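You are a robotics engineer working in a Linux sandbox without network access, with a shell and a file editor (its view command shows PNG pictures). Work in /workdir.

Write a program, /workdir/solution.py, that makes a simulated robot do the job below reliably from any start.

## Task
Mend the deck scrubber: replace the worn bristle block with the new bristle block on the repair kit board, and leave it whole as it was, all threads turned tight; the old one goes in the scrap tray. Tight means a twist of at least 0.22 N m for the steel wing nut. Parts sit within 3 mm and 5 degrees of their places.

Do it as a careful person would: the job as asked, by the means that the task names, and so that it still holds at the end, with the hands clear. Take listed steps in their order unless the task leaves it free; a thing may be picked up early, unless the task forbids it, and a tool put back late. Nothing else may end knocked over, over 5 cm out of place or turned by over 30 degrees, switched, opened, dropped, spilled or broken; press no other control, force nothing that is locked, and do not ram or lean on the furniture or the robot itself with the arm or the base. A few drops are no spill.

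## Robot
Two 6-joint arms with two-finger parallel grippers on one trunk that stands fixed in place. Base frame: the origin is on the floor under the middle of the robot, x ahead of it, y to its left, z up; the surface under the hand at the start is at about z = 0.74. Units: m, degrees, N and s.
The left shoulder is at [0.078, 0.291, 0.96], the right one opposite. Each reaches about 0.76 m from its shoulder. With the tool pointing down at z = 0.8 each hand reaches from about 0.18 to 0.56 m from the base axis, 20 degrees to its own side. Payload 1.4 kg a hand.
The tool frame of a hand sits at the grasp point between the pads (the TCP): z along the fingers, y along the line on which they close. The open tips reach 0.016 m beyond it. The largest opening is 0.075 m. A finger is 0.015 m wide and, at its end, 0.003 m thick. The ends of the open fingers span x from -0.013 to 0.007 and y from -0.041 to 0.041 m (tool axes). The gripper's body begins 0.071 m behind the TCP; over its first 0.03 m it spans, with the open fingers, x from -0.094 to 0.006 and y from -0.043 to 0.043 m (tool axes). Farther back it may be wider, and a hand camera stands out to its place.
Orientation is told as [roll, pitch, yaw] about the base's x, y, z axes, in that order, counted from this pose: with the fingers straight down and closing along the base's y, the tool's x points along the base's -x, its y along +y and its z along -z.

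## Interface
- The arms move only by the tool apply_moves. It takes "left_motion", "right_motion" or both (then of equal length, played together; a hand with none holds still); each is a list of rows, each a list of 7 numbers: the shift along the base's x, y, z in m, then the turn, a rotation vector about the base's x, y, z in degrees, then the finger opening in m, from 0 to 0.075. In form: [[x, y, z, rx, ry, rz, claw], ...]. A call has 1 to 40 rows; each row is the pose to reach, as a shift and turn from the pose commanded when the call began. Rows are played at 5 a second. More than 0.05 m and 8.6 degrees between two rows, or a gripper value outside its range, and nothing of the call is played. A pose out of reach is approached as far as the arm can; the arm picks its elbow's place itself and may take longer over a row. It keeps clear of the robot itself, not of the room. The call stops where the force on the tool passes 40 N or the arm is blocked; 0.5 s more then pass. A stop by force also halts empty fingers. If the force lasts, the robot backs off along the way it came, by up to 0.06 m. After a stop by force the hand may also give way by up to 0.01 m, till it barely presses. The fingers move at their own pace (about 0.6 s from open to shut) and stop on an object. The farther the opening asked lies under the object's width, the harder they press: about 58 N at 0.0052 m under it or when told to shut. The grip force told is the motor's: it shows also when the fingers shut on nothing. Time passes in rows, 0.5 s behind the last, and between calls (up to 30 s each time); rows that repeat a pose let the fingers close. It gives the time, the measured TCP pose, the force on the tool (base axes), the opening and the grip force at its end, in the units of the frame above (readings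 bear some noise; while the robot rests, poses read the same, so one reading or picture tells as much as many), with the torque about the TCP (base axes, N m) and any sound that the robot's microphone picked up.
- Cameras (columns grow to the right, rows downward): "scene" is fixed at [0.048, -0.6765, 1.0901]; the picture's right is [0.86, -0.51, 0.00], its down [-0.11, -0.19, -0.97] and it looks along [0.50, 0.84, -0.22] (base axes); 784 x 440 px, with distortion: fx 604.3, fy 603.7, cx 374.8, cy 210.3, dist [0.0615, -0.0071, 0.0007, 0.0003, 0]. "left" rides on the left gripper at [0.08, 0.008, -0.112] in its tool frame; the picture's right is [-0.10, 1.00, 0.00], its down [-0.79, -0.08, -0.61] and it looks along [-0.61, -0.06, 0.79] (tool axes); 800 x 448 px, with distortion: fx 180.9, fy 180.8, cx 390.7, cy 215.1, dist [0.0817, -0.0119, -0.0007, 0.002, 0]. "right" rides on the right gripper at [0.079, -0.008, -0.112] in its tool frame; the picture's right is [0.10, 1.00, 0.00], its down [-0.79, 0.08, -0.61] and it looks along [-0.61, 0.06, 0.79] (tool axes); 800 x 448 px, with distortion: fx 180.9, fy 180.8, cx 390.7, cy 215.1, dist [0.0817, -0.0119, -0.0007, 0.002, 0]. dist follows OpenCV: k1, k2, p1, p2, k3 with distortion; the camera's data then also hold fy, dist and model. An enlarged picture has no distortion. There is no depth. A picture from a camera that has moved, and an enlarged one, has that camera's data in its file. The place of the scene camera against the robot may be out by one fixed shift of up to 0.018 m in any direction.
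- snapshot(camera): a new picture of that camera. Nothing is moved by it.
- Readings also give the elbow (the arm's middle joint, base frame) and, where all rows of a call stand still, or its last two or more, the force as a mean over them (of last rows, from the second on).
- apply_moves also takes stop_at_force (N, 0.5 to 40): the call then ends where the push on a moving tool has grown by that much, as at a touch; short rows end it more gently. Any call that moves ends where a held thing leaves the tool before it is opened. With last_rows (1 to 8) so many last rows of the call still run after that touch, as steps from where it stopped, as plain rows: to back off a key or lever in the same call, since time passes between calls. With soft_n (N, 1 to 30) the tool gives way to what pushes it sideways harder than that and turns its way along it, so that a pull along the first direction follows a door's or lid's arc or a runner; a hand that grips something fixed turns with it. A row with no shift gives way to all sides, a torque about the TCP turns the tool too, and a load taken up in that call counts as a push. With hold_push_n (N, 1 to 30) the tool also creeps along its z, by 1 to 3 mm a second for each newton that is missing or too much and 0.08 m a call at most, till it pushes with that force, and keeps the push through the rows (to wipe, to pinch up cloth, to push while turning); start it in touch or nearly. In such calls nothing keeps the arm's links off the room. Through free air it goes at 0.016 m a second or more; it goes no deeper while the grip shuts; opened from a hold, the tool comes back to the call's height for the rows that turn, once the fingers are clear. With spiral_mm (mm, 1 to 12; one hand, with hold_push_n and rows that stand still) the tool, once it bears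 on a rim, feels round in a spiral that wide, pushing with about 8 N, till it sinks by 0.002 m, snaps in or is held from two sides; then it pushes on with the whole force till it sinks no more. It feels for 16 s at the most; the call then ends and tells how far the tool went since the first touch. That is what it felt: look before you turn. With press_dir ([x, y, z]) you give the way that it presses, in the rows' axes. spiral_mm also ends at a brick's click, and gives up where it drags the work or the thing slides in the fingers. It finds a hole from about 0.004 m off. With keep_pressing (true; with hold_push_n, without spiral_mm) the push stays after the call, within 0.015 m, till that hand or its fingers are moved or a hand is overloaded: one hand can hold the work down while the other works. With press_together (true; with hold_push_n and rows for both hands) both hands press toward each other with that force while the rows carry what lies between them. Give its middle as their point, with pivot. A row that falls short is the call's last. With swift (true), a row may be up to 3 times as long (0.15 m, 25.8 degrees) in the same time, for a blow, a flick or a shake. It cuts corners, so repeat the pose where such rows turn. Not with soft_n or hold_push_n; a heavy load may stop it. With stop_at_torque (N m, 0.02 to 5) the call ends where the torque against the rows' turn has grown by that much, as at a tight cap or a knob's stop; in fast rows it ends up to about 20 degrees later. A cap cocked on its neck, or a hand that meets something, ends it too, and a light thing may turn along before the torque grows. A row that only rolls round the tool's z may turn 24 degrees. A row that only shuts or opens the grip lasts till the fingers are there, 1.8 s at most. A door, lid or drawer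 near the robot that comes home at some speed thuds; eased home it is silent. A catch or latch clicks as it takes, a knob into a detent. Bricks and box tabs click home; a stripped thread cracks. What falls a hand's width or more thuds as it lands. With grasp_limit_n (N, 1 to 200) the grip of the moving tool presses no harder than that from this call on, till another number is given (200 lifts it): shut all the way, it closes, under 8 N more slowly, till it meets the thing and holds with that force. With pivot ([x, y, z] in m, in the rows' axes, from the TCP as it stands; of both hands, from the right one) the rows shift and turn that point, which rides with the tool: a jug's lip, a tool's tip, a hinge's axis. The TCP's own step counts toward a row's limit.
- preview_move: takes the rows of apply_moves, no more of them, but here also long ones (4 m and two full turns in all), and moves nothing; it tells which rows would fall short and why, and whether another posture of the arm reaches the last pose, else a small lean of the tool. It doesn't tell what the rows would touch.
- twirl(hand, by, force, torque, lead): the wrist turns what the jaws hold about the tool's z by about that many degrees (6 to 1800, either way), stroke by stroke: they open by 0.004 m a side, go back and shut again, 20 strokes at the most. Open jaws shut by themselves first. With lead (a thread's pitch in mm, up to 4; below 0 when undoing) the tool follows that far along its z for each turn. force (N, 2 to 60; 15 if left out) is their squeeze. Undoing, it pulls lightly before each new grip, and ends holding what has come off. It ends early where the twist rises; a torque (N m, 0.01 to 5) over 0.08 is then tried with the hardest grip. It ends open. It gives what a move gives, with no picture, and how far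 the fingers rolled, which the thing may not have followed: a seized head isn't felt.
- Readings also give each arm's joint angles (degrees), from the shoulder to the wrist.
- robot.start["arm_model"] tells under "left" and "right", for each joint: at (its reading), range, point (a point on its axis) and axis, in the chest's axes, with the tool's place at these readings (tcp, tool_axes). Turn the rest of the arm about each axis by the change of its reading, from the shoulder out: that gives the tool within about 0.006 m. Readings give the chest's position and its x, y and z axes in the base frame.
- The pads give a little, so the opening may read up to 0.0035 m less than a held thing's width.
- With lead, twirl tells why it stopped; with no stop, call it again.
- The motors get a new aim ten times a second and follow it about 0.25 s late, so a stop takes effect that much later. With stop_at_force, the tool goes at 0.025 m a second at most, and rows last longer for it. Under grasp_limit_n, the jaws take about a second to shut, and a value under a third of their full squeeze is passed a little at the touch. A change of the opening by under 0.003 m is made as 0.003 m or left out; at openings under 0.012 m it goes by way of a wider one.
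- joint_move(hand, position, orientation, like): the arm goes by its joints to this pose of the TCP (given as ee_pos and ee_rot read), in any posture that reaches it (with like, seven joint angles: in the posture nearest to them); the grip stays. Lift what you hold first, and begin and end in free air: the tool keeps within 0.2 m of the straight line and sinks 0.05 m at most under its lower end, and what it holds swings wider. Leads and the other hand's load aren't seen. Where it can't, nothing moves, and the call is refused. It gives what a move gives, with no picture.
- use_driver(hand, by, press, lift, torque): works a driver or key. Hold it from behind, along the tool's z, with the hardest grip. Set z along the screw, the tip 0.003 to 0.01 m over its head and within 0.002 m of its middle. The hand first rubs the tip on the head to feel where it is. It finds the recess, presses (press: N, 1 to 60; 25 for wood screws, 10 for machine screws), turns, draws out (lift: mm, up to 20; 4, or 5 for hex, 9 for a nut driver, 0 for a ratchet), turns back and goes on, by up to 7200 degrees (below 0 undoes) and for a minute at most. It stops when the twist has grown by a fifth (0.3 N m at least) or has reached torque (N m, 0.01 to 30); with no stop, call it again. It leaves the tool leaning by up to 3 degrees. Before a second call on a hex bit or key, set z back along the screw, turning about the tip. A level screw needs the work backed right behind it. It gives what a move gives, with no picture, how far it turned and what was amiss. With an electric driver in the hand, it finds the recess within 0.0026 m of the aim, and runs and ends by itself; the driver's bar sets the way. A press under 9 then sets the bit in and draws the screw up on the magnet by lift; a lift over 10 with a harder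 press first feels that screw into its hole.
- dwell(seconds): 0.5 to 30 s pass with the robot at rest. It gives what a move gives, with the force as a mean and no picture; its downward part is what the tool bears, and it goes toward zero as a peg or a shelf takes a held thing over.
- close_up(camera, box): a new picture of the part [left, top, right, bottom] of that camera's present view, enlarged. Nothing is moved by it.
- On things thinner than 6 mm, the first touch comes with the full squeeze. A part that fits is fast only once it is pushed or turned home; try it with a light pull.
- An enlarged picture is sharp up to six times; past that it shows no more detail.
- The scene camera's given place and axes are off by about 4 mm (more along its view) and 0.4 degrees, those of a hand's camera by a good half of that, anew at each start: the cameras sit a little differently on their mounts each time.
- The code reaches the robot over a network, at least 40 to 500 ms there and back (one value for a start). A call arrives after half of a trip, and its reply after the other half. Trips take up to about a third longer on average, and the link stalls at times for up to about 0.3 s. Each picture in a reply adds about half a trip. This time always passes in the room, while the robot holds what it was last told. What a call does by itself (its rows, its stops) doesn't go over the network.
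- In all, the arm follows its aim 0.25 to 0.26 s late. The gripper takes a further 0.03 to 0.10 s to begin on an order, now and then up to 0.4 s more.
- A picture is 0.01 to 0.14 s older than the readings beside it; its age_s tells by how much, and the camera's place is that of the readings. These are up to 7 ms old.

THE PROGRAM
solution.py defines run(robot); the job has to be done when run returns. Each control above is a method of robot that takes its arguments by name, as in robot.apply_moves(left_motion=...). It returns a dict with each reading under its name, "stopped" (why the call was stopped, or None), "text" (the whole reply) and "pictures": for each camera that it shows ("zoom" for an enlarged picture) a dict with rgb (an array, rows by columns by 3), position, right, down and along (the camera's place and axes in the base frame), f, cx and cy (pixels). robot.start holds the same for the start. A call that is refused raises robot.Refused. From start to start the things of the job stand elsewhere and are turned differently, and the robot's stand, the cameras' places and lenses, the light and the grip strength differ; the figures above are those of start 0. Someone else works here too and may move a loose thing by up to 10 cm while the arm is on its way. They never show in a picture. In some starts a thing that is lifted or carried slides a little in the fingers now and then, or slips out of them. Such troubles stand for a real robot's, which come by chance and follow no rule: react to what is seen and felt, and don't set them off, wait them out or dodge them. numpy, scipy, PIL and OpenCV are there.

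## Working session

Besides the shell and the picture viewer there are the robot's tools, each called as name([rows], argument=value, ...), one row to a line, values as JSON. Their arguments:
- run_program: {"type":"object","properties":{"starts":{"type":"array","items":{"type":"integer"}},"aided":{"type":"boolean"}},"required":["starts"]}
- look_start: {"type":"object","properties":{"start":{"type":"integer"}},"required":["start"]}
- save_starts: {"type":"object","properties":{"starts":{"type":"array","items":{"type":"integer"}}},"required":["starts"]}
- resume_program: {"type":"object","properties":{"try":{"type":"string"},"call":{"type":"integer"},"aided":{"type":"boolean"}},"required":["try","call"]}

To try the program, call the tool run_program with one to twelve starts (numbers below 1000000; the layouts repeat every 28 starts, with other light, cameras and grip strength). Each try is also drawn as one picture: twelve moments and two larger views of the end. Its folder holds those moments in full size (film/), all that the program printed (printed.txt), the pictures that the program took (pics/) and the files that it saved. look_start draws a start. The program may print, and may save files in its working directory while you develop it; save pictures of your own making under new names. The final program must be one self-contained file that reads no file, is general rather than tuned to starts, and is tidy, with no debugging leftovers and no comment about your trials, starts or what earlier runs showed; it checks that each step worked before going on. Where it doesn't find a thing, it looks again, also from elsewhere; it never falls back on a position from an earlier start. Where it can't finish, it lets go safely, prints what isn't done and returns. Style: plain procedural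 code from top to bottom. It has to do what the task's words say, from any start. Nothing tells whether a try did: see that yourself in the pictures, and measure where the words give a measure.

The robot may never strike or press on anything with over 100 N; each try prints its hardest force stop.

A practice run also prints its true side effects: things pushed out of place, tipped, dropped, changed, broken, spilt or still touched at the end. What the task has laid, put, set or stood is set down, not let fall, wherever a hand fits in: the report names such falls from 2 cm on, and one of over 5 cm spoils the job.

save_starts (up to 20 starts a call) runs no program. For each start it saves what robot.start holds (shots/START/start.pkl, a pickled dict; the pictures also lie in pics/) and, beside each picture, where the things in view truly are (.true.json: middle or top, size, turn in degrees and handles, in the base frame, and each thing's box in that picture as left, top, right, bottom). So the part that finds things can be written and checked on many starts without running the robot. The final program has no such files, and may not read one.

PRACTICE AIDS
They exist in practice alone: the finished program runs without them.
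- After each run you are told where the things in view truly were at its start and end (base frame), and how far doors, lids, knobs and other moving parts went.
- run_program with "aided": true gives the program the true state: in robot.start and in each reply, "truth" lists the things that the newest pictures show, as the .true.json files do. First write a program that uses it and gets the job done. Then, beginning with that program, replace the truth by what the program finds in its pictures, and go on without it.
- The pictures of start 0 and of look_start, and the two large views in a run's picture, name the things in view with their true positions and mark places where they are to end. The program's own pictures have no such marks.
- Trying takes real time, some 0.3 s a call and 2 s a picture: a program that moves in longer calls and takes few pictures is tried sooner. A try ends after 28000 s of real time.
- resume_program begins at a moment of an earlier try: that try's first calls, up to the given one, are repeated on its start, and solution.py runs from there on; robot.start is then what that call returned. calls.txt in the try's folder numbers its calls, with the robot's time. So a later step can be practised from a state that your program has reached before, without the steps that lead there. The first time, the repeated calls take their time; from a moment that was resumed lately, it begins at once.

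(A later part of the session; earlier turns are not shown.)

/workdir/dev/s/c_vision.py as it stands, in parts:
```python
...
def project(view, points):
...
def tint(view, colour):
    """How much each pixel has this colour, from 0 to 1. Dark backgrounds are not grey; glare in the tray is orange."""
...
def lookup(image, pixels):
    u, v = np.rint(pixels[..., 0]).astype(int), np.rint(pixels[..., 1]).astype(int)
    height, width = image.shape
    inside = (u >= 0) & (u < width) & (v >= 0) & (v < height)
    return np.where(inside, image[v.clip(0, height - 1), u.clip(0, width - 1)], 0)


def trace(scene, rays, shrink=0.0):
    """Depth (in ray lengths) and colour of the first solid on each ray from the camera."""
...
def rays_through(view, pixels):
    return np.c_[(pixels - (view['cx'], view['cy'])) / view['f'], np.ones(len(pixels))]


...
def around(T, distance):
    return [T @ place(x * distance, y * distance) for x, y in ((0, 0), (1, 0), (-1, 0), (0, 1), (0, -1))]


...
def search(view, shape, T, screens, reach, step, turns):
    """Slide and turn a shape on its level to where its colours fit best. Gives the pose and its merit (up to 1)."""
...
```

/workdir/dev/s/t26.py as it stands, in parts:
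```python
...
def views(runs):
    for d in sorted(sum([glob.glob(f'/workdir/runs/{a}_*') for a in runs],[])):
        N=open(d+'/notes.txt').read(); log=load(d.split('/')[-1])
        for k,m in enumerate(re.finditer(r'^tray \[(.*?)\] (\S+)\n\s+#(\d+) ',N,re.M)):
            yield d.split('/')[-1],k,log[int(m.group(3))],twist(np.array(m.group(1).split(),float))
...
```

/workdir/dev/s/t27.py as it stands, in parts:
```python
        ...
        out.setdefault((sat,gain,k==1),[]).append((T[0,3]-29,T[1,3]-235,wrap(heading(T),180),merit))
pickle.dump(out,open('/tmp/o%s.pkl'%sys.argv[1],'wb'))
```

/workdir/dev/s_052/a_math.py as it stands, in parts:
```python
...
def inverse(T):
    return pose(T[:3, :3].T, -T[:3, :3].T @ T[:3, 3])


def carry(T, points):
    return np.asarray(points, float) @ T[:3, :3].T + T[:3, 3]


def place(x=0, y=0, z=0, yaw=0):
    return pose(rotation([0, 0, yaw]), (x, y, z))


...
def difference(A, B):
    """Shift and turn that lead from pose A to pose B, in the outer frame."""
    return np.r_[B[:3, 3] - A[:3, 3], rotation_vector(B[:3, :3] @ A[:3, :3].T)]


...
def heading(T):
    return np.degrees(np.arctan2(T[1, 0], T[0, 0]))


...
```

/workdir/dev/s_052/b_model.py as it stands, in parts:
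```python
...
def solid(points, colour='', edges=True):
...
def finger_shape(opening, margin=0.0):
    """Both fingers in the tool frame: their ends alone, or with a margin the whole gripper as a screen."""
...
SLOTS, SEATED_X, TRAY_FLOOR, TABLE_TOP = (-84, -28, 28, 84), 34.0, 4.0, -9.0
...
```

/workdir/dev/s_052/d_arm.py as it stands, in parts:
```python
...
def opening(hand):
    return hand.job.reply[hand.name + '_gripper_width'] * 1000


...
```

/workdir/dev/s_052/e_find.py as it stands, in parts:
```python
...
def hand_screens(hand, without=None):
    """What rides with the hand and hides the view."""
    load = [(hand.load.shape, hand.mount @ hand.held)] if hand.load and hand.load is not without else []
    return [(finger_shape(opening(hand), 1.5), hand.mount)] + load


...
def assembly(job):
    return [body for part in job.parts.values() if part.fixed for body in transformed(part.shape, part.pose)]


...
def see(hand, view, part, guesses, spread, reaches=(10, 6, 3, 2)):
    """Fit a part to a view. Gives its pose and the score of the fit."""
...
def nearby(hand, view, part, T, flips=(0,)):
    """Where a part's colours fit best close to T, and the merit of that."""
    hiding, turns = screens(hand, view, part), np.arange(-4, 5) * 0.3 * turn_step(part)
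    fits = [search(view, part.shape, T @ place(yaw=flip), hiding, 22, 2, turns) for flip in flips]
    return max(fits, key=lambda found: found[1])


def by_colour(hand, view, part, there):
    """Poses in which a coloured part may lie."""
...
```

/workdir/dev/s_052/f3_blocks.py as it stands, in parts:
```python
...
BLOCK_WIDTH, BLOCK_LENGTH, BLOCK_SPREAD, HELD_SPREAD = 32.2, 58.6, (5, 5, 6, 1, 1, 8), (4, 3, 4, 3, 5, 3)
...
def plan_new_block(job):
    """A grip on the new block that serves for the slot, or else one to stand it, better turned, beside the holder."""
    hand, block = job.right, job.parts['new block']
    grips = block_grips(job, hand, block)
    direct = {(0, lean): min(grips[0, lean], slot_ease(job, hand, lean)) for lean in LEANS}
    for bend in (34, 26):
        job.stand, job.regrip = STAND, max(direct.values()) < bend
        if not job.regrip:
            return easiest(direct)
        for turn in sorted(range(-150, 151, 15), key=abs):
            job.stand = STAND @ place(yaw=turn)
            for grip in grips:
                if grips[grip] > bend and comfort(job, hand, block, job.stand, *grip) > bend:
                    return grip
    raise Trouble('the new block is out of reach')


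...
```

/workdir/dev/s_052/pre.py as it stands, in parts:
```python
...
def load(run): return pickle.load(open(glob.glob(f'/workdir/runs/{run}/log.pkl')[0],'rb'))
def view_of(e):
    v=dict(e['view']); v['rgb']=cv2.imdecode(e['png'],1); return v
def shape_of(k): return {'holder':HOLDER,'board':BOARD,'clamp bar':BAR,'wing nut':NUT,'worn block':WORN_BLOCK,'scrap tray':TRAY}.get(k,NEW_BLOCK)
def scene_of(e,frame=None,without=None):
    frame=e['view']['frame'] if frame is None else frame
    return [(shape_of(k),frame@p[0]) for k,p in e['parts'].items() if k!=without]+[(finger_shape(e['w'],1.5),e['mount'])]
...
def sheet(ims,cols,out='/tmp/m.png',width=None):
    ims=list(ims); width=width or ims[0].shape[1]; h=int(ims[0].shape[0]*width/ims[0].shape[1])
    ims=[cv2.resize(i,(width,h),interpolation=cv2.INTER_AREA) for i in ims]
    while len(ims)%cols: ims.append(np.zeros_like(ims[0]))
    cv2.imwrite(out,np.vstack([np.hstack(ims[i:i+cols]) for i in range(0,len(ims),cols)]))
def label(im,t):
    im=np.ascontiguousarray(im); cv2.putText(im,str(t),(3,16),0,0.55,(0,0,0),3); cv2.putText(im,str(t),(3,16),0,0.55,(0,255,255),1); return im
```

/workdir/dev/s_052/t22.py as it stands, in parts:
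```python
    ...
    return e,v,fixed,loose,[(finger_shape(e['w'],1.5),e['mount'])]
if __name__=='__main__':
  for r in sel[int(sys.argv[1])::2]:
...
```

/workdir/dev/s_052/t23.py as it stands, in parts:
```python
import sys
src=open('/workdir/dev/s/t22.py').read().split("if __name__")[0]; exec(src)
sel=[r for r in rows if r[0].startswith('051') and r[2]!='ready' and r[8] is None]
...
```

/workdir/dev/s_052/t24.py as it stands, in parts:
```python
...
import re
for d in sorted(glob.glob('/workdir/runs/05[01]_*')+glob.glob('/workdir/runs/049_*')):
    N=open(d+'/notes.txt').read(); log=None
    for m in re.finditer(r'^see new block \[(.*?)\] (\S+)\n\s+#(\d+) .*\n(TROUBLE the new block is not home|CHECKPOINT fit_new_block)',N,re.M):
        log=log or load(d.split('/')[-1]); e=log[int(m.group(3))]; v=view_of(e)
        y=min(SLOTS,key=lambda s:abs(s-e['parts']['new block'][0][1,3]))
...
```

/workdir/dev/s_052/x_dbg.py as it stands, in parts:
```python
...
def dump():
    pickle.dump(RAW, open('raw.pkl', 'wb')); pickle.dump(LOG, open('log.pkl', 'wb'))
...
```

```bash
cd /workdir/dev/s; cat > t28.py <<'E'
import sys
src=open('/workdir/dev/s/t22.py').read().split("if __name__")[0]; exec(src)
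import re
def note(*a): pass
def record(*a,**k): pass
G=((1,1,1),(1.07,1,0.9),(0.93,1,1.1),(1.04,0.96,1.04),(0.96,1.04,0.96))
def cast(e,g):
    v=view_of(e); v['rgb']=np.uint8(np.clip(v['rgb']*np.array(g),0,255)); return v
def world(e,lost=()):
    global true_pose
    job=SimpleNamespace(parts={k:SimpleNamespace(name=k,shape=shape_of(k),pose=p[0],fixed=p[1],lost=k in lost) for k,p in e['parts'].items()},reply={e['hand']+'_gripper_width':e['w']/1000})
    return SimpleNamespace(job=job,load=None,mount=e['mount'],name=e['hand'])
out={}
for d in sorted(glob.glob('/workdir/runs/05[01]_*')+glob.glob('/workdir/runs/049_*'))[int(sys.argv[1])::2]:
    name=d.split('/')[-1]; log=load(name); N=open(d+'/notes.txt').read()
    for r in rows:
        if r[0]==name and r[2]=='ready' and r[6]>0.4:
            e=log[r[1]]; hand=world(e)
            for g in G:
                v=cast(e,g); T=place(-20,-30,0)
                for reach, step, turns in ((200, 10, range(-90, 91, 6)), (15, 3, range(-8, 9, 2))):
                    T, merit = search(v, assembly(hand.job), T, hand_screens(hand), reach, step, turns)
                points = [[(x, slot + y, 52) for x in range(25, 66, 10) for y in (-8, 0, 8)] for slot in SLOTS]
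                brass = lookup(tint(v, 'gold'), project(v, carry(v['frame'], points))).mean(1)
                out.setdefault(('holder',g),[]).append((np.linalg.norm(T[:2,3]),abs(heading(T)),merit,brass[1],np.delete(brass,1).min()))
    S=N[N.index('===== fit_new_block'):]
    ms=list(re.finditer(r'^see new block \[(.*?)\] (\S+)\n\s+#(\d+) ',S,re.M))[:3]
    for k,m in enumerate(ms):
        e=log[int(m.group(3))]; T0=e['parts']['new block'][0]
        if float(m.group(2))<0.42 or e['load']: continue
        for g in G:
            v=cast(e,g); hand=world(e,['new block']); part=hand.job.parts['new block']
            if v['f']<390:
                T,s=see(hand,v,part,[place(20,-220)]+by_colour(hand,v,part,place(20,-220)),(4, 4, 0.5, 1, 1, 4), (8, 5, 3, 2))
                out.setdefault(('find block',g),[]).append((np.linalg.norm(difference(T,T0)),s))
            else:
                T,merit=nearby(hand,v,part,T0); T,s=see(hand,v,part,around(T,2.5),BLOCK_SPREAD,(8,5,3,2))
                out.setdefault(('see block',g),[]).append((np.linalg.norm(difference(T,T0)),merit,s))
pickle.dump(out,open('/tmp/o%s.pkl'%sys.argv[1],'wb'))
E
time (python3 t28.py 0 & python3 t28.py 1; wait); python3 - <<'E'
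import pickle,numpy as np
np.set_printoptions(precision=2,suppress=True,linewidth=170)
a,b=[pickle.load(open(f'/tmp/o{i}.pkl','rb')) for i in (0,1)]
for k in sorted(a):
    r=np.array(a[k]+b[k]); print(k,len(r),'median',np.median(r,0),'min',r.min(0),'max',r.max(0), 'far',(r[:,0]>10).sum())
E
```

```text
4251 60 16
4251 60 16
('find block', (0.93, 1, 1.1)) 38 median [0.2  0.61] min [0.07 0.04] max [186.51   0.78] far 2
('find block', (0.96, 1.04, 0.96)) 38 median [0.18 0.63] min [0.03 0.1 ] max [171.16   0.78] far 1
('find block', (1, 1, 1)) 38 median [0.2  0.62] min [0.02 0.47] max [2.42 0.78] far 0
('find block', (1.04, 0.96, 1.04)) 38 median [0.2  0.62] min [0.03 0.18] max [160.91   0.78] far 1
('find block', (1.07, 1, 0.9)) 38 median [0.19 0.64] min [0.03 0.47] max [180.79   0.79] far 1
('holder', (0.93, 1, 1.1)) 72 median [4.24 2.   0.28 0.   0.92] min [0.   0.   0.   0.   0.04] max [311.01  98.     0.52   0.     1.  ] far 18
('holder', (0.96, 1.04, 0.96)) 72 median [3.   0.   0.51 0.   1.  ] min [0.   0.   0.   0.   0.04] max [243.94  64.     0.63   0.     1.  ] far 1
('holder', (1, 1, 1)) 72 median [3.   0.   0.55 0.   1.  ] min [0.   0.   0.22 0.   0.42] max [6.71 4.   0.67 0.   1.  ] far 0
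('holder', (1.04, 0.96, 1.04)) 72 median [3.   0.   0.41 0.   0.87] min [0.   0.   0.   0.   0.12] max [297.24  44.     0.58   0.     1.  ] far 3
('holder', (1.07, 1, 0.9)) 72 median [3.   0.   0.56 0.   1.  ] min [0.   0.   0.26 0.   0.83] max [6.71 4.   0.63 0.   1.  ] far 0
('see block', (0.93, 1, 1.1)) 68 median [0.51 0.59 0.73] min [0.04 0.13 0.54] max [6.53 0.69 0.86] far 0
('see block', (0.96, 1.04, 0.96)) 68 median [0.41 0.58 0.73] min [0.01 0.1  0.52] max [5.96 0.7  0.87] far 0
('see block', (1, 1, 1)) 68 median [0.39 0.59 0.73] min [0.02 0.29 0.52] max [7.23 0.7  0.87] far 0
('see block', (1.04, 0.96, 1.04)) 68 median [0.39 0.55 0.73] min [0.03 0.27 0.33] max [8.73 0.68 0.87] far 0
('see block', (1.07, 1, 0.9)) 68 median [0.38 0.5  0.74] min [0.05 0.32 0.53] max [7.48 0.72 0.87] far 0
real	4m20.737s
user	8m20.335s
sys	0m6.005s
```

```bash
cd /workdir/dev/s; grep -n "def calibrate" -A 16 e_find.py | cut -c1-150; cat > t29.py <<'E'
import sys
src=open('/workdir/dev/s/t22.py').read().split("if __name__")[0]; exec(src)
out=[]; ims=[]
def colours(v,scene,step=5):
    h,w=v['rgb'].shape[:2]; px=np.stack(np.meshgrid(np.arange(3,w-3,step),np.arange(3,h-3,step)),-1).reshape(-1,2)
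    c=trace(scene,rays_through(v,px),0.4)[1]; val=v['rgb'][px[:,1],px[:,0]].astype(float)
    return {k:val[c==k] for k in set(c)}
def ratio(x): return np.log([np.median((x[:,0]+1)/(x[:,1]+1)),np.median((x[:,2]+1)/(x[:,1]+1))])
for r in rows:
    if r[2]=='ready' and r[6]>0.4:
        e=load(r[0])[r[1]]; v=view_of(e)
        sc=[s for s in scene_of(e)[:-1]]+[([solid(b.points,'finger') for b in finger_shape(e['w'],0.01)],e['mount'])]
        C=colours(v,sc); wood=C['wood']; wood=wood[wood.max(1)<250]
        out.append((r[0],r[3],ratio(C['finger']),ratio(wood),ratio(C['blue']),ratio(C['red']),ratio(C['gold']),np.median(C['finger'][:,1]),np.median(C['wood'][:,1]),len(C['finger']),r[1]))
pickle.dump(out,open('/tmp/wb.pkl','wb'))
F,W,B,Rd,Go=[np.array([o[i] for o in out]) for i in (2,3,4,5,6)]
for n,X in (('finger',F),('wood',W),('blue',B),('red',Rd),('gold',Go)):
    print(n,'mean',X.mean(0),'sd',X.std(0).round(3),'min',X.min(0),'max',X.max(0),'sd minus finger',(X-F).std(0).round(3),'minus wood',(X-W).std(0).round(3))
print(np.percentile([o[7:10] for o in out],[0,10,50,90,100],axis=0).T)
E
python3 t29.py
```

```text
25:def calibrate(hand):
26-    """Find the open fingertips against the bare table, which tells how the camera sits on its mount."""
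27-    for y in (190, 100, 280):
28-        travel(hand, tool((410, y * hand.side, 945), 0, 25))
29-        view = picture(hand, TIP_VIEW)
30-        guesses = [guess for distance in (4, 8) for guess in around(view['frame'] @ true_pose(hand), distance)]
31-        mount, score = best_fit(view, finger_shape(opening(hand)), guesses, [],
32-                                (40, 24, 14, 8, 5, 3, 2), (4, 4, 4, 0.1, 0.1, 0.1))
33-        note('mount', hand.name, untwist(inverse(view['frame'] @ true_pose(hand)) @ mount), score)  # DBG
34-        if score > 0.24:
35-            hand.mount = mount
36-            return
37-    raise Trouble('the %s camera does not show its fingers' % hand.name)
38-
39-
40-def hand_screens(hand, without=None):
41-    """What rides with the hand and hides the view."""
4251 60 16
finger mean [-0.02  0.01] sd [0.05 0.04] min [-0.23 -0.07] max [0.12 0.11] sd minus finger [0. 0.] minus wood [0.03 0.01]
wood mean [ 0.09 -0.14] sd [0.04 0.03] min [-0.07 -0.21] max [ 0.17 -0.08] sd minus finger [0.03 0.01] minus wood [0. 0.]
blue mean [-0.01  0.09] sd [0.12 0.19] min [-0.28 -0.16] max [0.12 0.42] sd minus finger [0.13 0.19] minus wood [0.12 0.19]
red mean [0.57 0.01] sd [0.09 0.04] min [ 0.42 -0.07] max [0.81 0.1 ] sd minus finger [0.09 0.02] minus wood [0.08 0.02]
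gold mean [ 0.13 -0.25] sd [0.05 0.12] min [ 0.01 -0.54] max [ 0.22 -0.07] sd minus finger [0.04 0.11] minus wood [0.03 0.11]
[[ 26.    32.25  39.    45.5   55.5 ]
 [131.   162.   180.   202.   240.  ]
 [254.   296.   336.   386.   430.  ]]
```

```bash
cd /workdir/dev/s; cat > t30.py <<'E'
exec(open('/workdir/dev/s/pre.py').read())
out=pickle.load(open('/tmp/wb.pkl','rb'))
out.sort(key=lambda o:o[3][0]-o[3][1]); ims=[]
for o in out[:4]+out[-2:]:
    print(o[0],o[1],o[2],o[3],o[7],o[8])
    e=load(o[0])[o[10]]; v=view_of(e)
    ims+=[label(v['rgb'][...,::-1].copy(),o[0]),np.uint8(255*np.dstack([tint(v,'blue'),tint(v,'gold'),tint(v,'red')]))]
sheet(ims,4,width=450)
E
python3 t30.py
```

```text
051_start8033 right [-0.23  0.09] [-0.07 -0.09] 40.0 185.0
048_start50026 left [-0.13  0.09] [ 0.01 -0.09] 41.0 182.0
048_start50029 right [-0.13  0.03] [ 0.01 -0.1 ] 39.0 198.0
048_start50022 left [-0.1   0.11] [ 0.03 -0.08] 39.5 183.0
048_start50026 right [ 0.04 -0.03] [ 0.15 -0.21] 37.0 180.0
048_start50028 left [ 0.12 -0.07] [ 0.17 -0.2 ] 33.5 142.0
```

View /tmp/m.png

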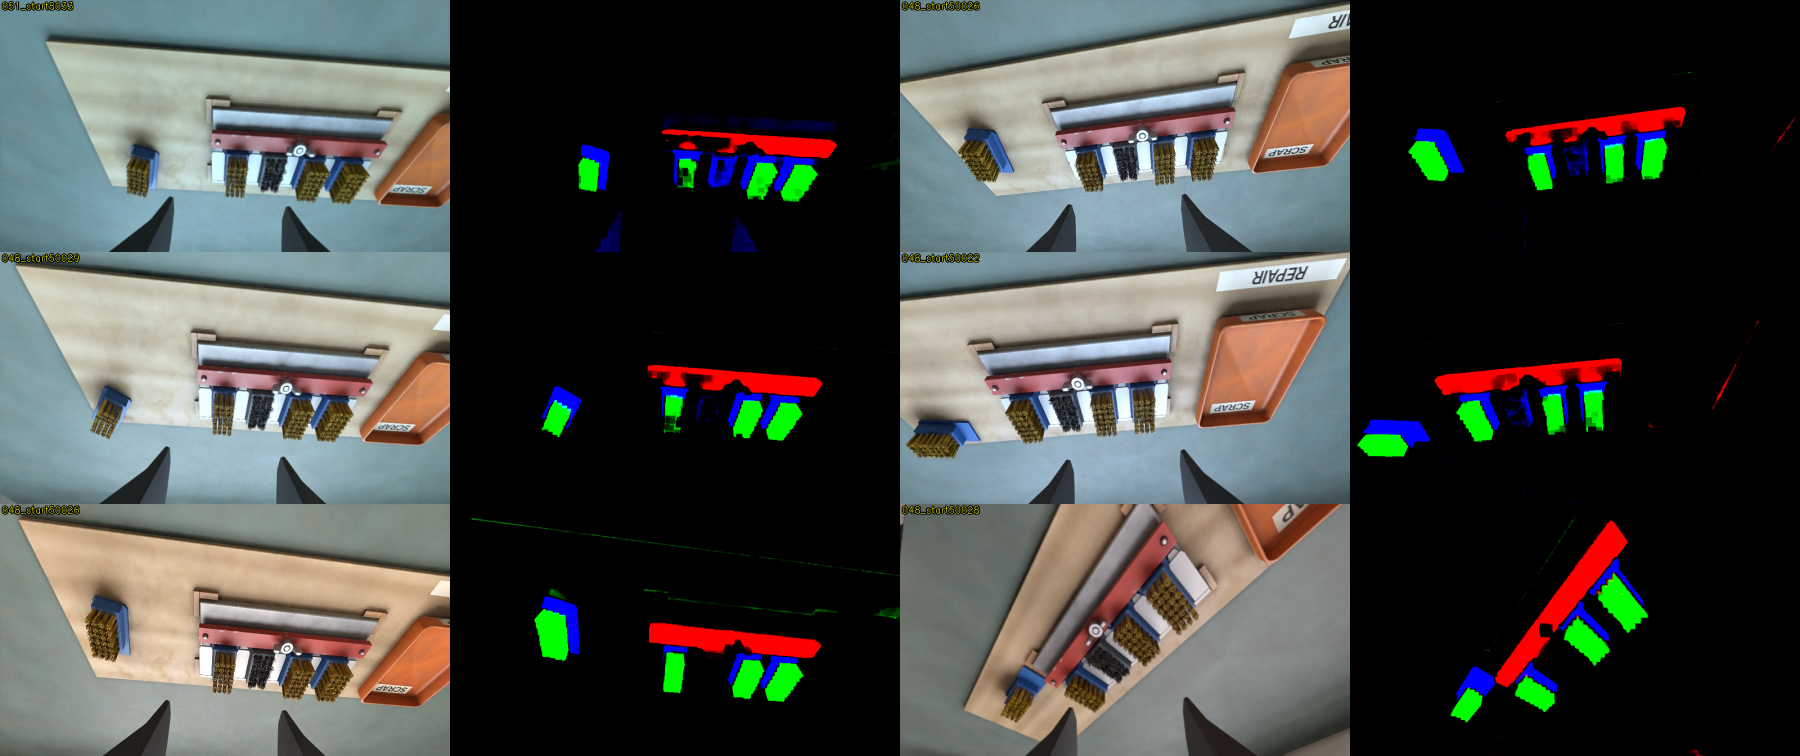

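```bash
cd /workdir/dev/s; cat > t31.py <<'E'
exec(open('/workdir/dev/s/pre.py').read())
out=pickle.load(open('/tmp/wb.pkl','rb')); res=[]; BAL={}
def finger_colour(view,mount,w):
    height,width=view['rgb'].shape[:2]
    pixels=np.mgrid[:width:6,:height:6].reshape(2,-1).T
    inside=np.isfinite(trace([(finger_shape(w),mount)],rays_through(view,pixels),0.5)[0])
    return lookup3(view['rgb'],pixels[inside])
def lookup3(im,p): return im[p[:,1],p[:,0]].astype(float)
for o in out:
    e=load(o[0])[o[10]]; d='/workdir/runs/'+o[0]
    z=[f for f in sorted(glob.glob(d+'/pics/0*_zoom.json')) if json.load(open(f))['f']>900][:2]
    f=z[0 if o[1]=='left' else 1]; v=json.load(open(f)); v['rgb']=cv2.imread(f[:-4]+'png')[...,::-1]
    assert (v['position'][1]>0)==(o[1]=='left')
    x=finger_colour(v,e['mount'],75); m=x.mean(0); BAL[o[0],o[1]]=m
    res.append([*np.log([m[0]/m[1],m[2]/m[1]]),*o[2],*o[3],m[1],len(x),abs(heading(inverse(e['view']['frame'])@e['mount']))<160])
res=np.array(res); pickle.dump(BAL,open('/tmp/bal.pkl','wb'))
print('cal mean',res[:,:2].mean(0),'sd',res[:,:2].std(0).round(3),res[:,:2].min(0),res[:,:2].max(0),np.percentile(res[:,6:8],[0,50,100],axis=0).T)
for k in (0,.5,.7,1): print(k,'wood resid',(res[:,4:6]-k*res[:,:2]).std(0).round(3),'finger resid',(res[:,2:4]-k*res[:,:2]).std(0).round(3), np.abs(res[:,4:6]-k*res[:,:2]-(res[:,4:6]-k*res[:,:2]).mean(0)).max(0))
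for h in ('left','right'):
    for B in (0,1):
        s=np.array([o[1]==h for o in out])&(res[:,8]==B); print(h,B,s.sum(),(res[s,4:6]-.7*res[s,:2]).mean(0).round(3),(res[s,4:6]-.7*res[s,:2]).std(0).round(3))
E
python3 t31.py
```

```text
cal mean [-0.02  0.05] sd [0.05 0.03] [-0.22 -0.02] [0.09 0.12] [[ 41.64  59.75  78.65]
 [648.   751.   870.  ]]
0 wood resid [0.04 0.03] finger resid [0.05 0.04] [0.16 0.07]
0.5 wood resid [0.02 0.01] finger resid [0.03 0.02] [0.06 0.04]
0.7 wood resid [0.01 0.01] finger resid [0.02 0.02] [0.03 0.03]
1 wood resid [0.02 0.01] finger resid [0.01 0.01] [0.04 0.03]
left 0 38 [ 0.1  -0.17] [0.01 0.01]
left 1 10 [ 0.1  -0.17] [0.01 0.01]
right 0 38 [ 0.12 -0.17] [0.01 0.01]
right 1 10 [ 0.11 -0.17] [0.01 0.01]
```

```bash
cd /workdir/runs; grep -n "DBG" ../dev/s/f1_nut.py | cut -c1-200; for d in 04[689]_* 05[01]_*; do awk '/^see wing nut/{l=$0} END{print l}' $d/notes.txt | tr -d '[]' | awk -v d=$d '{a=$9-90; while(a<-90)a+=180; while(a>90)a-=180; printf "%s:%.0f ", substr(d,1,3) "_" substr(d,10), a}'; done; echo; tail -32 051_start8029/notes.txt | grep -v "^      #" | cut -c1-200
```

```text
105:    trail = []  # DBG
115:        trail.append('%.0f:%.0f/%.2f/%.1f%s' % (hand_angle(hand.goal), hand_angle(true_pose(hand)), resistance(hand, sense), opening(hand), job.reply.get('sound') or ''))  # DBG
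118:            note('stroke STALL', grip.__name__, 'from', job.nut_angle, 'turned', job.turned, 'level', job.nut_middle, 't', job.reply['time'], ' '.join(trail), hand.name)  # DBG
120:    note('stroke', grip.__name__, 'from', job.nut_angle, 'turned', job.turned, 'level', job.nut_middle, 't', job.reply['time'], ' '.join(trail), hand.name)  # DBG
184:            note('TIGHT angle', job.nut_angle, 'turned', job.turned, 'level', job.nut_middle)  # DBG
235:        checkpoint(job, 'unscrew')  # DBG
267:        checkpoint(job, 'nut_on')  # DBG
046_73:13 046_74:6 046_75:10 046_76:14 046_77:9 046_78:11 046_79:13 046_80:12 046_81:12 046_82:16 046_83:10 046_87:11 048_50020:8 048_50021:9 048_50022:10 048_50023:12 048_50024:12 048_50025:9 048_50026:10 048_50027:12 048_50028:15 048_50029:10 048_50030:36 048_50031:12 049_50024:11 049_50030:11 049_7002:11 049_7006:14 049_7008:6 049_7022:11 049_7023:10 049_7024:16 049_7025:10 049_7026:12 049_7027:8 049_82:10 050_8012:0 050_8013:16 050_8014:7 050_8015:9 050_8016:10 050_8017:11 050_8018:9 050_8019:-6 050_8020:11 050_8021:6 050_8022:10 050_8023:8 051_8024:8 051_8025:10 051_8026:11 051_8027:11 051_8028:13 051_8029:15 051_8030:10 051_8031:14 051_8032:10 051_8033:7 051_8034:10 051_8035:12 
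see wing nut [  0.35  -0.95  31.64   0.    -0.01 170.99] 0.64
   descend [ 0.53 -0.01 -0.07]
stroke wing_grip from 80.99 turned 150.99 level [ 0.36 -0.82 30.09] t 1050.7 -40:-40/0.17/2.8 -43:-42/0.39/2.8 -45:-44/0.25/2.8 -48:-47/0.22/2.8 -98:-98/0.17/2.8 left
look left [-0.85 -0.19  0.02 -0.07 -0.32  0.09] [0.68 0.68 0.69] 623
see wing nut [  0.42  -0.46  29.83   0.    -0.01 172.27] 0.58
see wing nut [  0.69  -0.57  29.94   0.    -0.01 173.11] 0.6
   descend [ 0.01 -0.15 -0.59]
stroke STALL wing_grip from 83.11 turned -26.89 level [ 0.59 -0.65 29.34] t 1080.7 61:61/0.01/2.8 59:60/0.22/2.8 56:58/0.30/2.8 54:56/0.40/2.8 51:53/0.41/2.8 49:51/0.32/2.8 46:49/0.49/2.8 44:46/0.49/3
look left [-1.79 -1.22  0.53 -0.47  0.45 -0.62] [0.59 0.58 0.58] 891
see wing nut [ -0.53   0.81  29.53   0.01  -0.   129.32] 0.6
see wing nut [ -0.81   0.73  29.66   0.02  -0.01 129.18] 0.6
   descend [ 0.   -0.09 -1.39]
stroke STALL hub_grip from 39.18 turned -70.82 level [-0.39  0.31 29.06] t 1106.5 15:15/-0.17/15.7 12:14/0.33/15.7 10:13/0.48/15.7 7:10/0.60/15.7 5:8/0.64/15.7 2:6/0.89/15.7 -0:4/0.66/15.7 -3:1/0.78/1
look left [ 1.03 -2.13 -0.47  0.29 -0.49  0.63] [0.69 0.69 0.69] 838
see wing nut [  0.11  -0.09  29.29   0.01  -0.01 104.73] 0.55
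see wing nut [  0.11  -0.05  29.24   0.01  -0.01 104.87] 0.55
   descend [ 0.78 -0.23 -0.12]
stroke STALL wing_grip from 14.87 turned -95.13 level [-0.04  0.06 28.8 ] t 1122.6 13:13/0.09/3.2 11:12/0.36/3.2 8:10/0.53/3.2 6:8/0.58/3.5 3:6/0.71/3.8 1:4/0.67/4.2 left
stroke STALL wing_grip from 14.87 turned -95.13 level [-0.04  0.06 28.8 ] t 1129.9 3:5/-0.51/3.8 6:7/-0.48/3.5 8:9/-0.39/3.2 11:11/-0.24/3.2 13:12/-0.06/3.2 16:14/0.15/2.8 18:15/0.39/3.2 21:17/0.49/3.
stroke STALL wing_grip from 14.87 turned -95.13 level [-0.04  0.06 28.8 ] t 1137.6 18:16/-0.23/3.2 16:14/-0.08/3.2 12:12/0.18/3.2 10:11/0.38/3.2 7:10/0.53/3.2 5:8/0.68/3.5 2:6/0.62/3.8 -0:3/0.69/4.2 l
TIGHT angle 3.23 turned -106.77 level [-0.04  0.06 28.76]
CHECKPOINT put_nut_back call 727 t 1140.4
```

```bash
cd /workdir/dev/s; python3 - <<'E'
exec(open('pre.py').read())
ims=[]
for s in (90005,90002,90004):
    z=sorted(glob.glob(f'/workdir/runs/052_start{s}/pics/*_zoom.png'))[-6:]
    ims+=[label(cv2.imread(f)[40:330,220:620].copy(),f'{s} '+f.split('/')[-1][:3]) for f in z]
sheet(ims,6,width=310)
E
```

```text
(no output)
```

View /tmp/m.png

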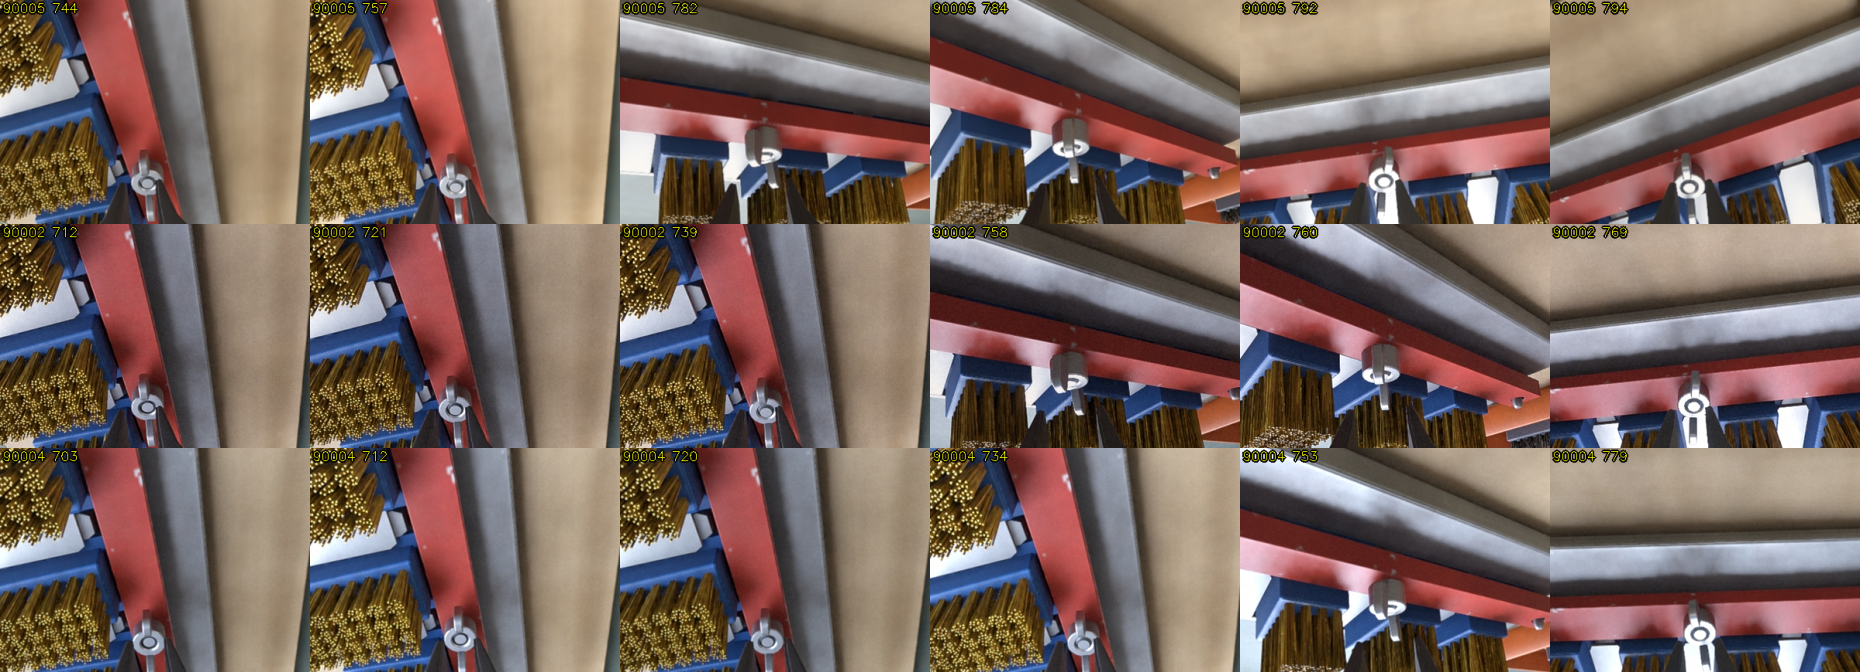

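```bash
cd /workdir/runs; for d in 050_start8019 050_start8012 051_start8029 048_start50020; do echo == $d; awk '/===== put_nut_back/{p=1} p' $d/notes.txt | grep -E "^stroke|TIGHT" | tail -6 | sed 's/level \[[^]]*\]//' | cut -c1-420; done; for d in 04[689]_* 05[01]_*; do grep -h TIGHT $d/notes.txt | awk '{printf "%.0f ", $5}'; done
```

```text
== 050_start8019
stroke STALL wing_grip from 81.89 turned -28.11  t 1128.5 57:57/0.04/2.8 55:56/0.24/2.8 52:54/0.42/2.8 50:52/0.41/2.8 47:50/0.43/3.0 45:47/0.46/3.0 42:45/0.49/3.2 40:43/0.61/3.2 37:41/0.59/3.2 35:38/0.57/3.2 32:36/0.59/3.2 30:33/0.58/3.6 27:31/0.58/3.8 25:28/0.59/4.2 right
stroke hub_grip from 38.31 turned -71.69  t 1151.4 8:8/-0.02/15.6 5:7/0.31/15.6 3:5/0.28/15.6 0:3/0.45/15.6 -2:0/0.37/15.6 -5:-2/0.27/15.6 -27:-24/0.27/15.6 right
stroke STALL wing_grip from -5.93 turned -115.93  t 1167.2 -7:-7/0.18/3.0 -9:-7/0.40/3.2 -12:-9/0.59/3.2 -14:-11/0.63/3.6 -17:-13/0.67/3.6 -19:-15/0.67/4.0 right
stroke STALL wing_grip from -5.93 turned -115.93  t 1175.0 -17:-15/-0.43/4.0 -14:-13/-0.44/3.6 -12:-10/-0.36/3.4 -9:-8/-0.25/3.2 -7:-7/-0.10/3.0 -4:-5/0.08/2.8 -2:-4/0.27/3.0 1:-3/0.43/3.2 3:-1/0.49/3.2 right
stroke STALL wing_grip from -5.93 turned -115.93  t 1182.2 1:-1/-0.28/3.2 -2:-3/-0.13/3.0 -6:-6/0.21/3.0 -8:-7/0.38/3.2 -11:-8/0.53/3.2 -13:-11/0.53/3.4 -16:-13/0.63/3.6 -18:-15/0.67/4.0 right
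TIGHT angle -14.71 turned -124.71 
== 050_start8012
stroke STALL wing_grip from 82.68 turned -27.32  t 1268.4 59:59/0.04/2.9 57:58/0.26/2.9 54:56/0.27/2.9 52:54/0.36/3.1 49:52/0.40/3.1 47:50/0.42/3.1 44:47/0.50/3.1 42:45/0.44/3.1 39:43/0.61/3.2 37:41/0.60/3.2 34:38/0.62/3.4 32:35/0.56/3.6 29:33/0.61/3.8 27:30/0.58/4.1 right
stroke hub_grip from 40.05 turned -69.95  t 1290.0 -25:-22/0.22/15.7 right
stroke STALL wing_grip from 0.12 turned -109.88  t 1307.7 -1:-1/0.21/3.1 -4:-2/0.40/3.2 -6:-4/0.55/3.4 -9:-6/0.61/3.6 -11:-8/0.66/4.0 -14:-11/0.67/4.3 right
stroke STALL wing_grip from 0.12 turned -109.88  t 1318.2 -11:-10/-0.48/4.1 -9:-8/-0.47/3.8 -6:-5/-0.35/3.4 -4:-4/-0.28/3.2 -1:-2/-0.14/3.1 1:-0/0.04/2.9 4:1/0.25/3.1 6:3/0.38/3.2 9:4/0.45/3.4 11:7/0.52/3.6 right
stroke STALL wing_grip from 0.12 turned -109.88  t 1327.8 9:5/-0.38/3.4 6:4/-0.26/3.2 4:2/-0.13/3.1 -1:-1/0.18/3.1 -3:-2/0.37/3.1 -6:-3/0.44/3.2 -8:-6/0.58/3.6 -11:-8/0.63/4.0 -13:-10/0.59/4.3 right
TIGHT angle -9.97 turned -119.97 
== 051_start8029
stroke STALL wing_grip from 83.11 turned -26.89  t 1080.7 61:61/0.01/2.8 59:60/0.22/2.8 56:58/0.30/2.8 54:56/0.40/2.8 51:53/0.41/2.8 49:51/0.32/2.8 46:49/0.49/2.8 44:46/0.49/3.2 41:44/0.53/3.2 39:42/0.52/3.2 36:39/0.60/3.2 34:37/0.57/3.2 31:35/0.61/3.5 29:32/0.58/3.8 26:30/0.59/4.2 left
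stroke STALL hub_grip from 39.18 turned -70.82  t 1106.5 15:15/-0.17/15.7 12:14/0.33/15.7 10:13/0.48/15.7 7:10/0.60/15.7 5:8/0.64/15.7 2:6/0.89/15.7 -0:4/0.66/15.7 -3:1/0.78/15.7 -5:-1/1.01/15.7 -8:-4/0.84/15.7 -10:-6/0.88/15.7 -13:-8/1.01/16.1 -15:-10/1.00/16.1 -18:-13/1.27/16.1 left
stroke STALL wing_grip from 14.87 turned -95.13  t 1122.6 13:13/0.09/3.2 11:12/0.36/3.2 8:10/0.53/3.2 6:8/0.58/3.5 3:6/0.71/3.8 1:4/0.67/4.2 left
stroke STALL wing_grip from 14.87 turned -95.13  t 1129.9 3:5/-0.51/3.8 6:7/-0.48/3.5 8:9/-0.39/3.2 11:11/-0.24/3.2 13:12/-0.06/3.2 16:14/0.15/2.8 18:15/0.39/3.2 21:17/0.49/3.2 left
stroke STALL wing_grip from 14.87 turned -95.13  t 1137.6 18:16/-0.23/3.2 16:14/-0.08/3.2 12:12/0.18/3.2 10:11/0.38/3.2 7:10/0.53/3.2 5:8/0.68/3.5 2:6/0.62/3.8 -0:3/0.69/4.2 left
TIGHT angle 3.23 turned -106.77 
== 048_start50020
stroke hub_grip from 42.67 turned -67.33  t 1039.7 19:19/-0.08/15.6 17:19/0.24/15.6 14:17/0.37/15.8 12:15/0.69/15.8 9:13/0.50/15.8 7:10/0.51/15.8 4:7/0.66/15.8 2:5/0.64/15.8 -1:3/0.68/15.8 -3:1/0.82/16.1 -6:-2/0.86/16.1 -8:-4/0.80/16.1 -11:-6/0.84/16.1 -13:-9/1.00/16.1 -16:-11/1.05/16.3 -18:-13/1.04/16.7 -21:-15/1.14/16.7 -22:-17/1.12/16.9
stroke STALL hub_grip from 42.67 turned -67.33  t 1041.4 -25:-19/1.13/17.2 -27:-22/1.19/17.2
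stroke STALL wing_grip from 8.28 turned -101.72  t 1056.4 6:6/0.14/3.1 4:5/0.39/3.1 1:4/0.56/3.3 -1:2/0.56/3.5 -4:-0/0.57/4.0 -6:-3/0.59/4.4
stroke STALL wing_grip from 8.28 turned -101.72  t 1063.8 -4:-2/-0.47/4.2 -1:0/-0.39/3.7 1:2/-0.32/3.5 4:4/-0.28/3.3 6:6/-0.08/3.1 9:7/0.07/3.1 11:9/0.25/3.1 14:10/0.38/3.3 16:12/0.52/3.5
stroke STALL wing_grip from 8.28 turned -101.72  t 1070.7 14:11/-0.30/3.3 11:10/-0.15/3.1 6:6/0.12/3.1 4:5/0.37/3.3 1:4/0.43/3.3 -1:2/0.54/3.5 -4:-1/0.59/4.0 -6:-3/0.62/4.4
TIGHT angle -3.3 turned -113.3 
-109 -115 -112 -110 -112 -110 -110 -110 -109 -105 -111 -110 -113 -111 -114 -111 -109 -112 -112 -110 -106 -112 -110 -110 -110 -107 -107 -116 -110 -111 -107 -111 -109 -114 -111 -120 -105 -114 -112 -111 -111 -112 -125 -111 -115 -115 -115 -114 -114 -111 -111 -111 -107 -114 -106 -112 -115 -112 -109 
```

```bash
cd /workdir/dev/s; ls; cat fin.py; cat mk.sh; diff -r ../s_052 . | head -40; wc -l *.py
```

```text
0_head.py
a_math.py
b_model.py
c_vision.py
d_arm.py
e_find.py
ed.py
ev.sh
f0_carry.py
f1_nut.py
f2_bar.py
f3_blocks.py
f9_run.py
fin.py
jumps.py
mk.sh
n.sh
off.py
old
ov.py
ovs.py
pre.py
rw.py
t1.py
t10.py
t11.py
t12.py
t13.py
t14.py
t15.py
t16.py
t17.py
t18.py
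t19.py
t2.py
t20.py
t21.py
t22.py
t23.py
t24.py
t25.py
t26.py
t27.py
t28.py
t29.py
t3.py
t30.py
t31.py
t4.py
t5.py
t6.py
t7.py
t8.py
t9.py
undef.py
x_dbg.py
import re,glob,sys
names=['0_head.py','a_math.py','b_model.py','c_vision.py','d_arm.py','e_find.py']+sorted(glob.glob('f[0-9]_*.py'))
text=''.join(open(n).read() for n in names)
text=''.join(l for l in text.splitlines(True) if '# DBG' not in l)
text=text.replace('         get_ready(job)','        get_ready(job)')
text=re.sub(r'\n{4,}','\n\n\n',text).rstrip('\n')+'\n'
open(sys.argv[1],'w').write(text)
L=text.split('\n'); print(len(L),'lines',len(text),'bytes; longest',max(map(len,L)),'; over 120:',sum(len(l)>120 for l in L),'over 130:',sum(len(l)>130 for l in L))
#!/bin/bash
# mk.sh [run tag] [extra files]
cd /workdir/dev/s; cat a_math.py b_model.py c_vision.py d_arm.py e_find.py f[0-9]_*.py x_dbg.py > /workdir/solution.py
if [ -n "$1" ] && [ ! -f "$1" ]; then echo "RESUME = ('$1', '$2')" >> /workdir/solution.py; grep "CHECKPOINT $2 " /workdir/runs/$1/notes.txt; shift; shift; fi
for f in "$@"; do cat $f >> /workdir/solution.py; done
python3 -m py_compile /workdir/solution.py
diff -r ../s_052/c_vision.py ./c_vision.py
8c8
< HUES = dict(red=(358, 12, 0.22), orange=(21, 11, 0.42), gold=(42, 13, 0.5), blue=(217, 15, 0.3), grey=None)
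---
> HUES = dict(red=(358, 12, 0.22), orange=(21, 11, 0.58), gold=(42, 13, 0.5), blue=(217, 15, 0.3), grey=None)
Only in .: t26.py
Only in .: t27.py
Only in .: t28.py
Only in .: t29.py
Only in .: t30.py
Only in .: t31.py
    10 0_head.py
   142 a_math.py
    77 b_model.py
   229 c_vision.py
   249 d_arm.py
   222 e_find.py
    14 ed.py
   111 f0_carry.py
   270 f1_nut.py
   238 f2_bar.py
   266 f3_blocks.py
    67 f9_run.py
     8 fin.py
    11 jumps.py
    16 off.py
     3 ov.py
     6 ovs.py
    27 pre.py
     7 rw.py
    20 t1.py
    16 t10.py
     9 t11.py
    30 t12.py
    18 t13.py
    21 t14.py
    30 t15.py
    15 t16.py
    15 t17.py
    28 t18.py
    23 t19.py
     9 t2.py
    14 t20.py
    24 t21.py
    22 t22.py
    12 t23.py
     9 t24.py
    12 t25.py
    19 t26.py
    12 t27.py
    39 t28.py
    19 t29.py
    16 t3.py
     8 t30.py
    21 t31.py
    33 t4.py
    35 t5.py
    32 t6.py
    13 t7.py
    16 t8.py
    16 t9.py
    14 undef.py
    72 x_dbg.py
  2665 total
```

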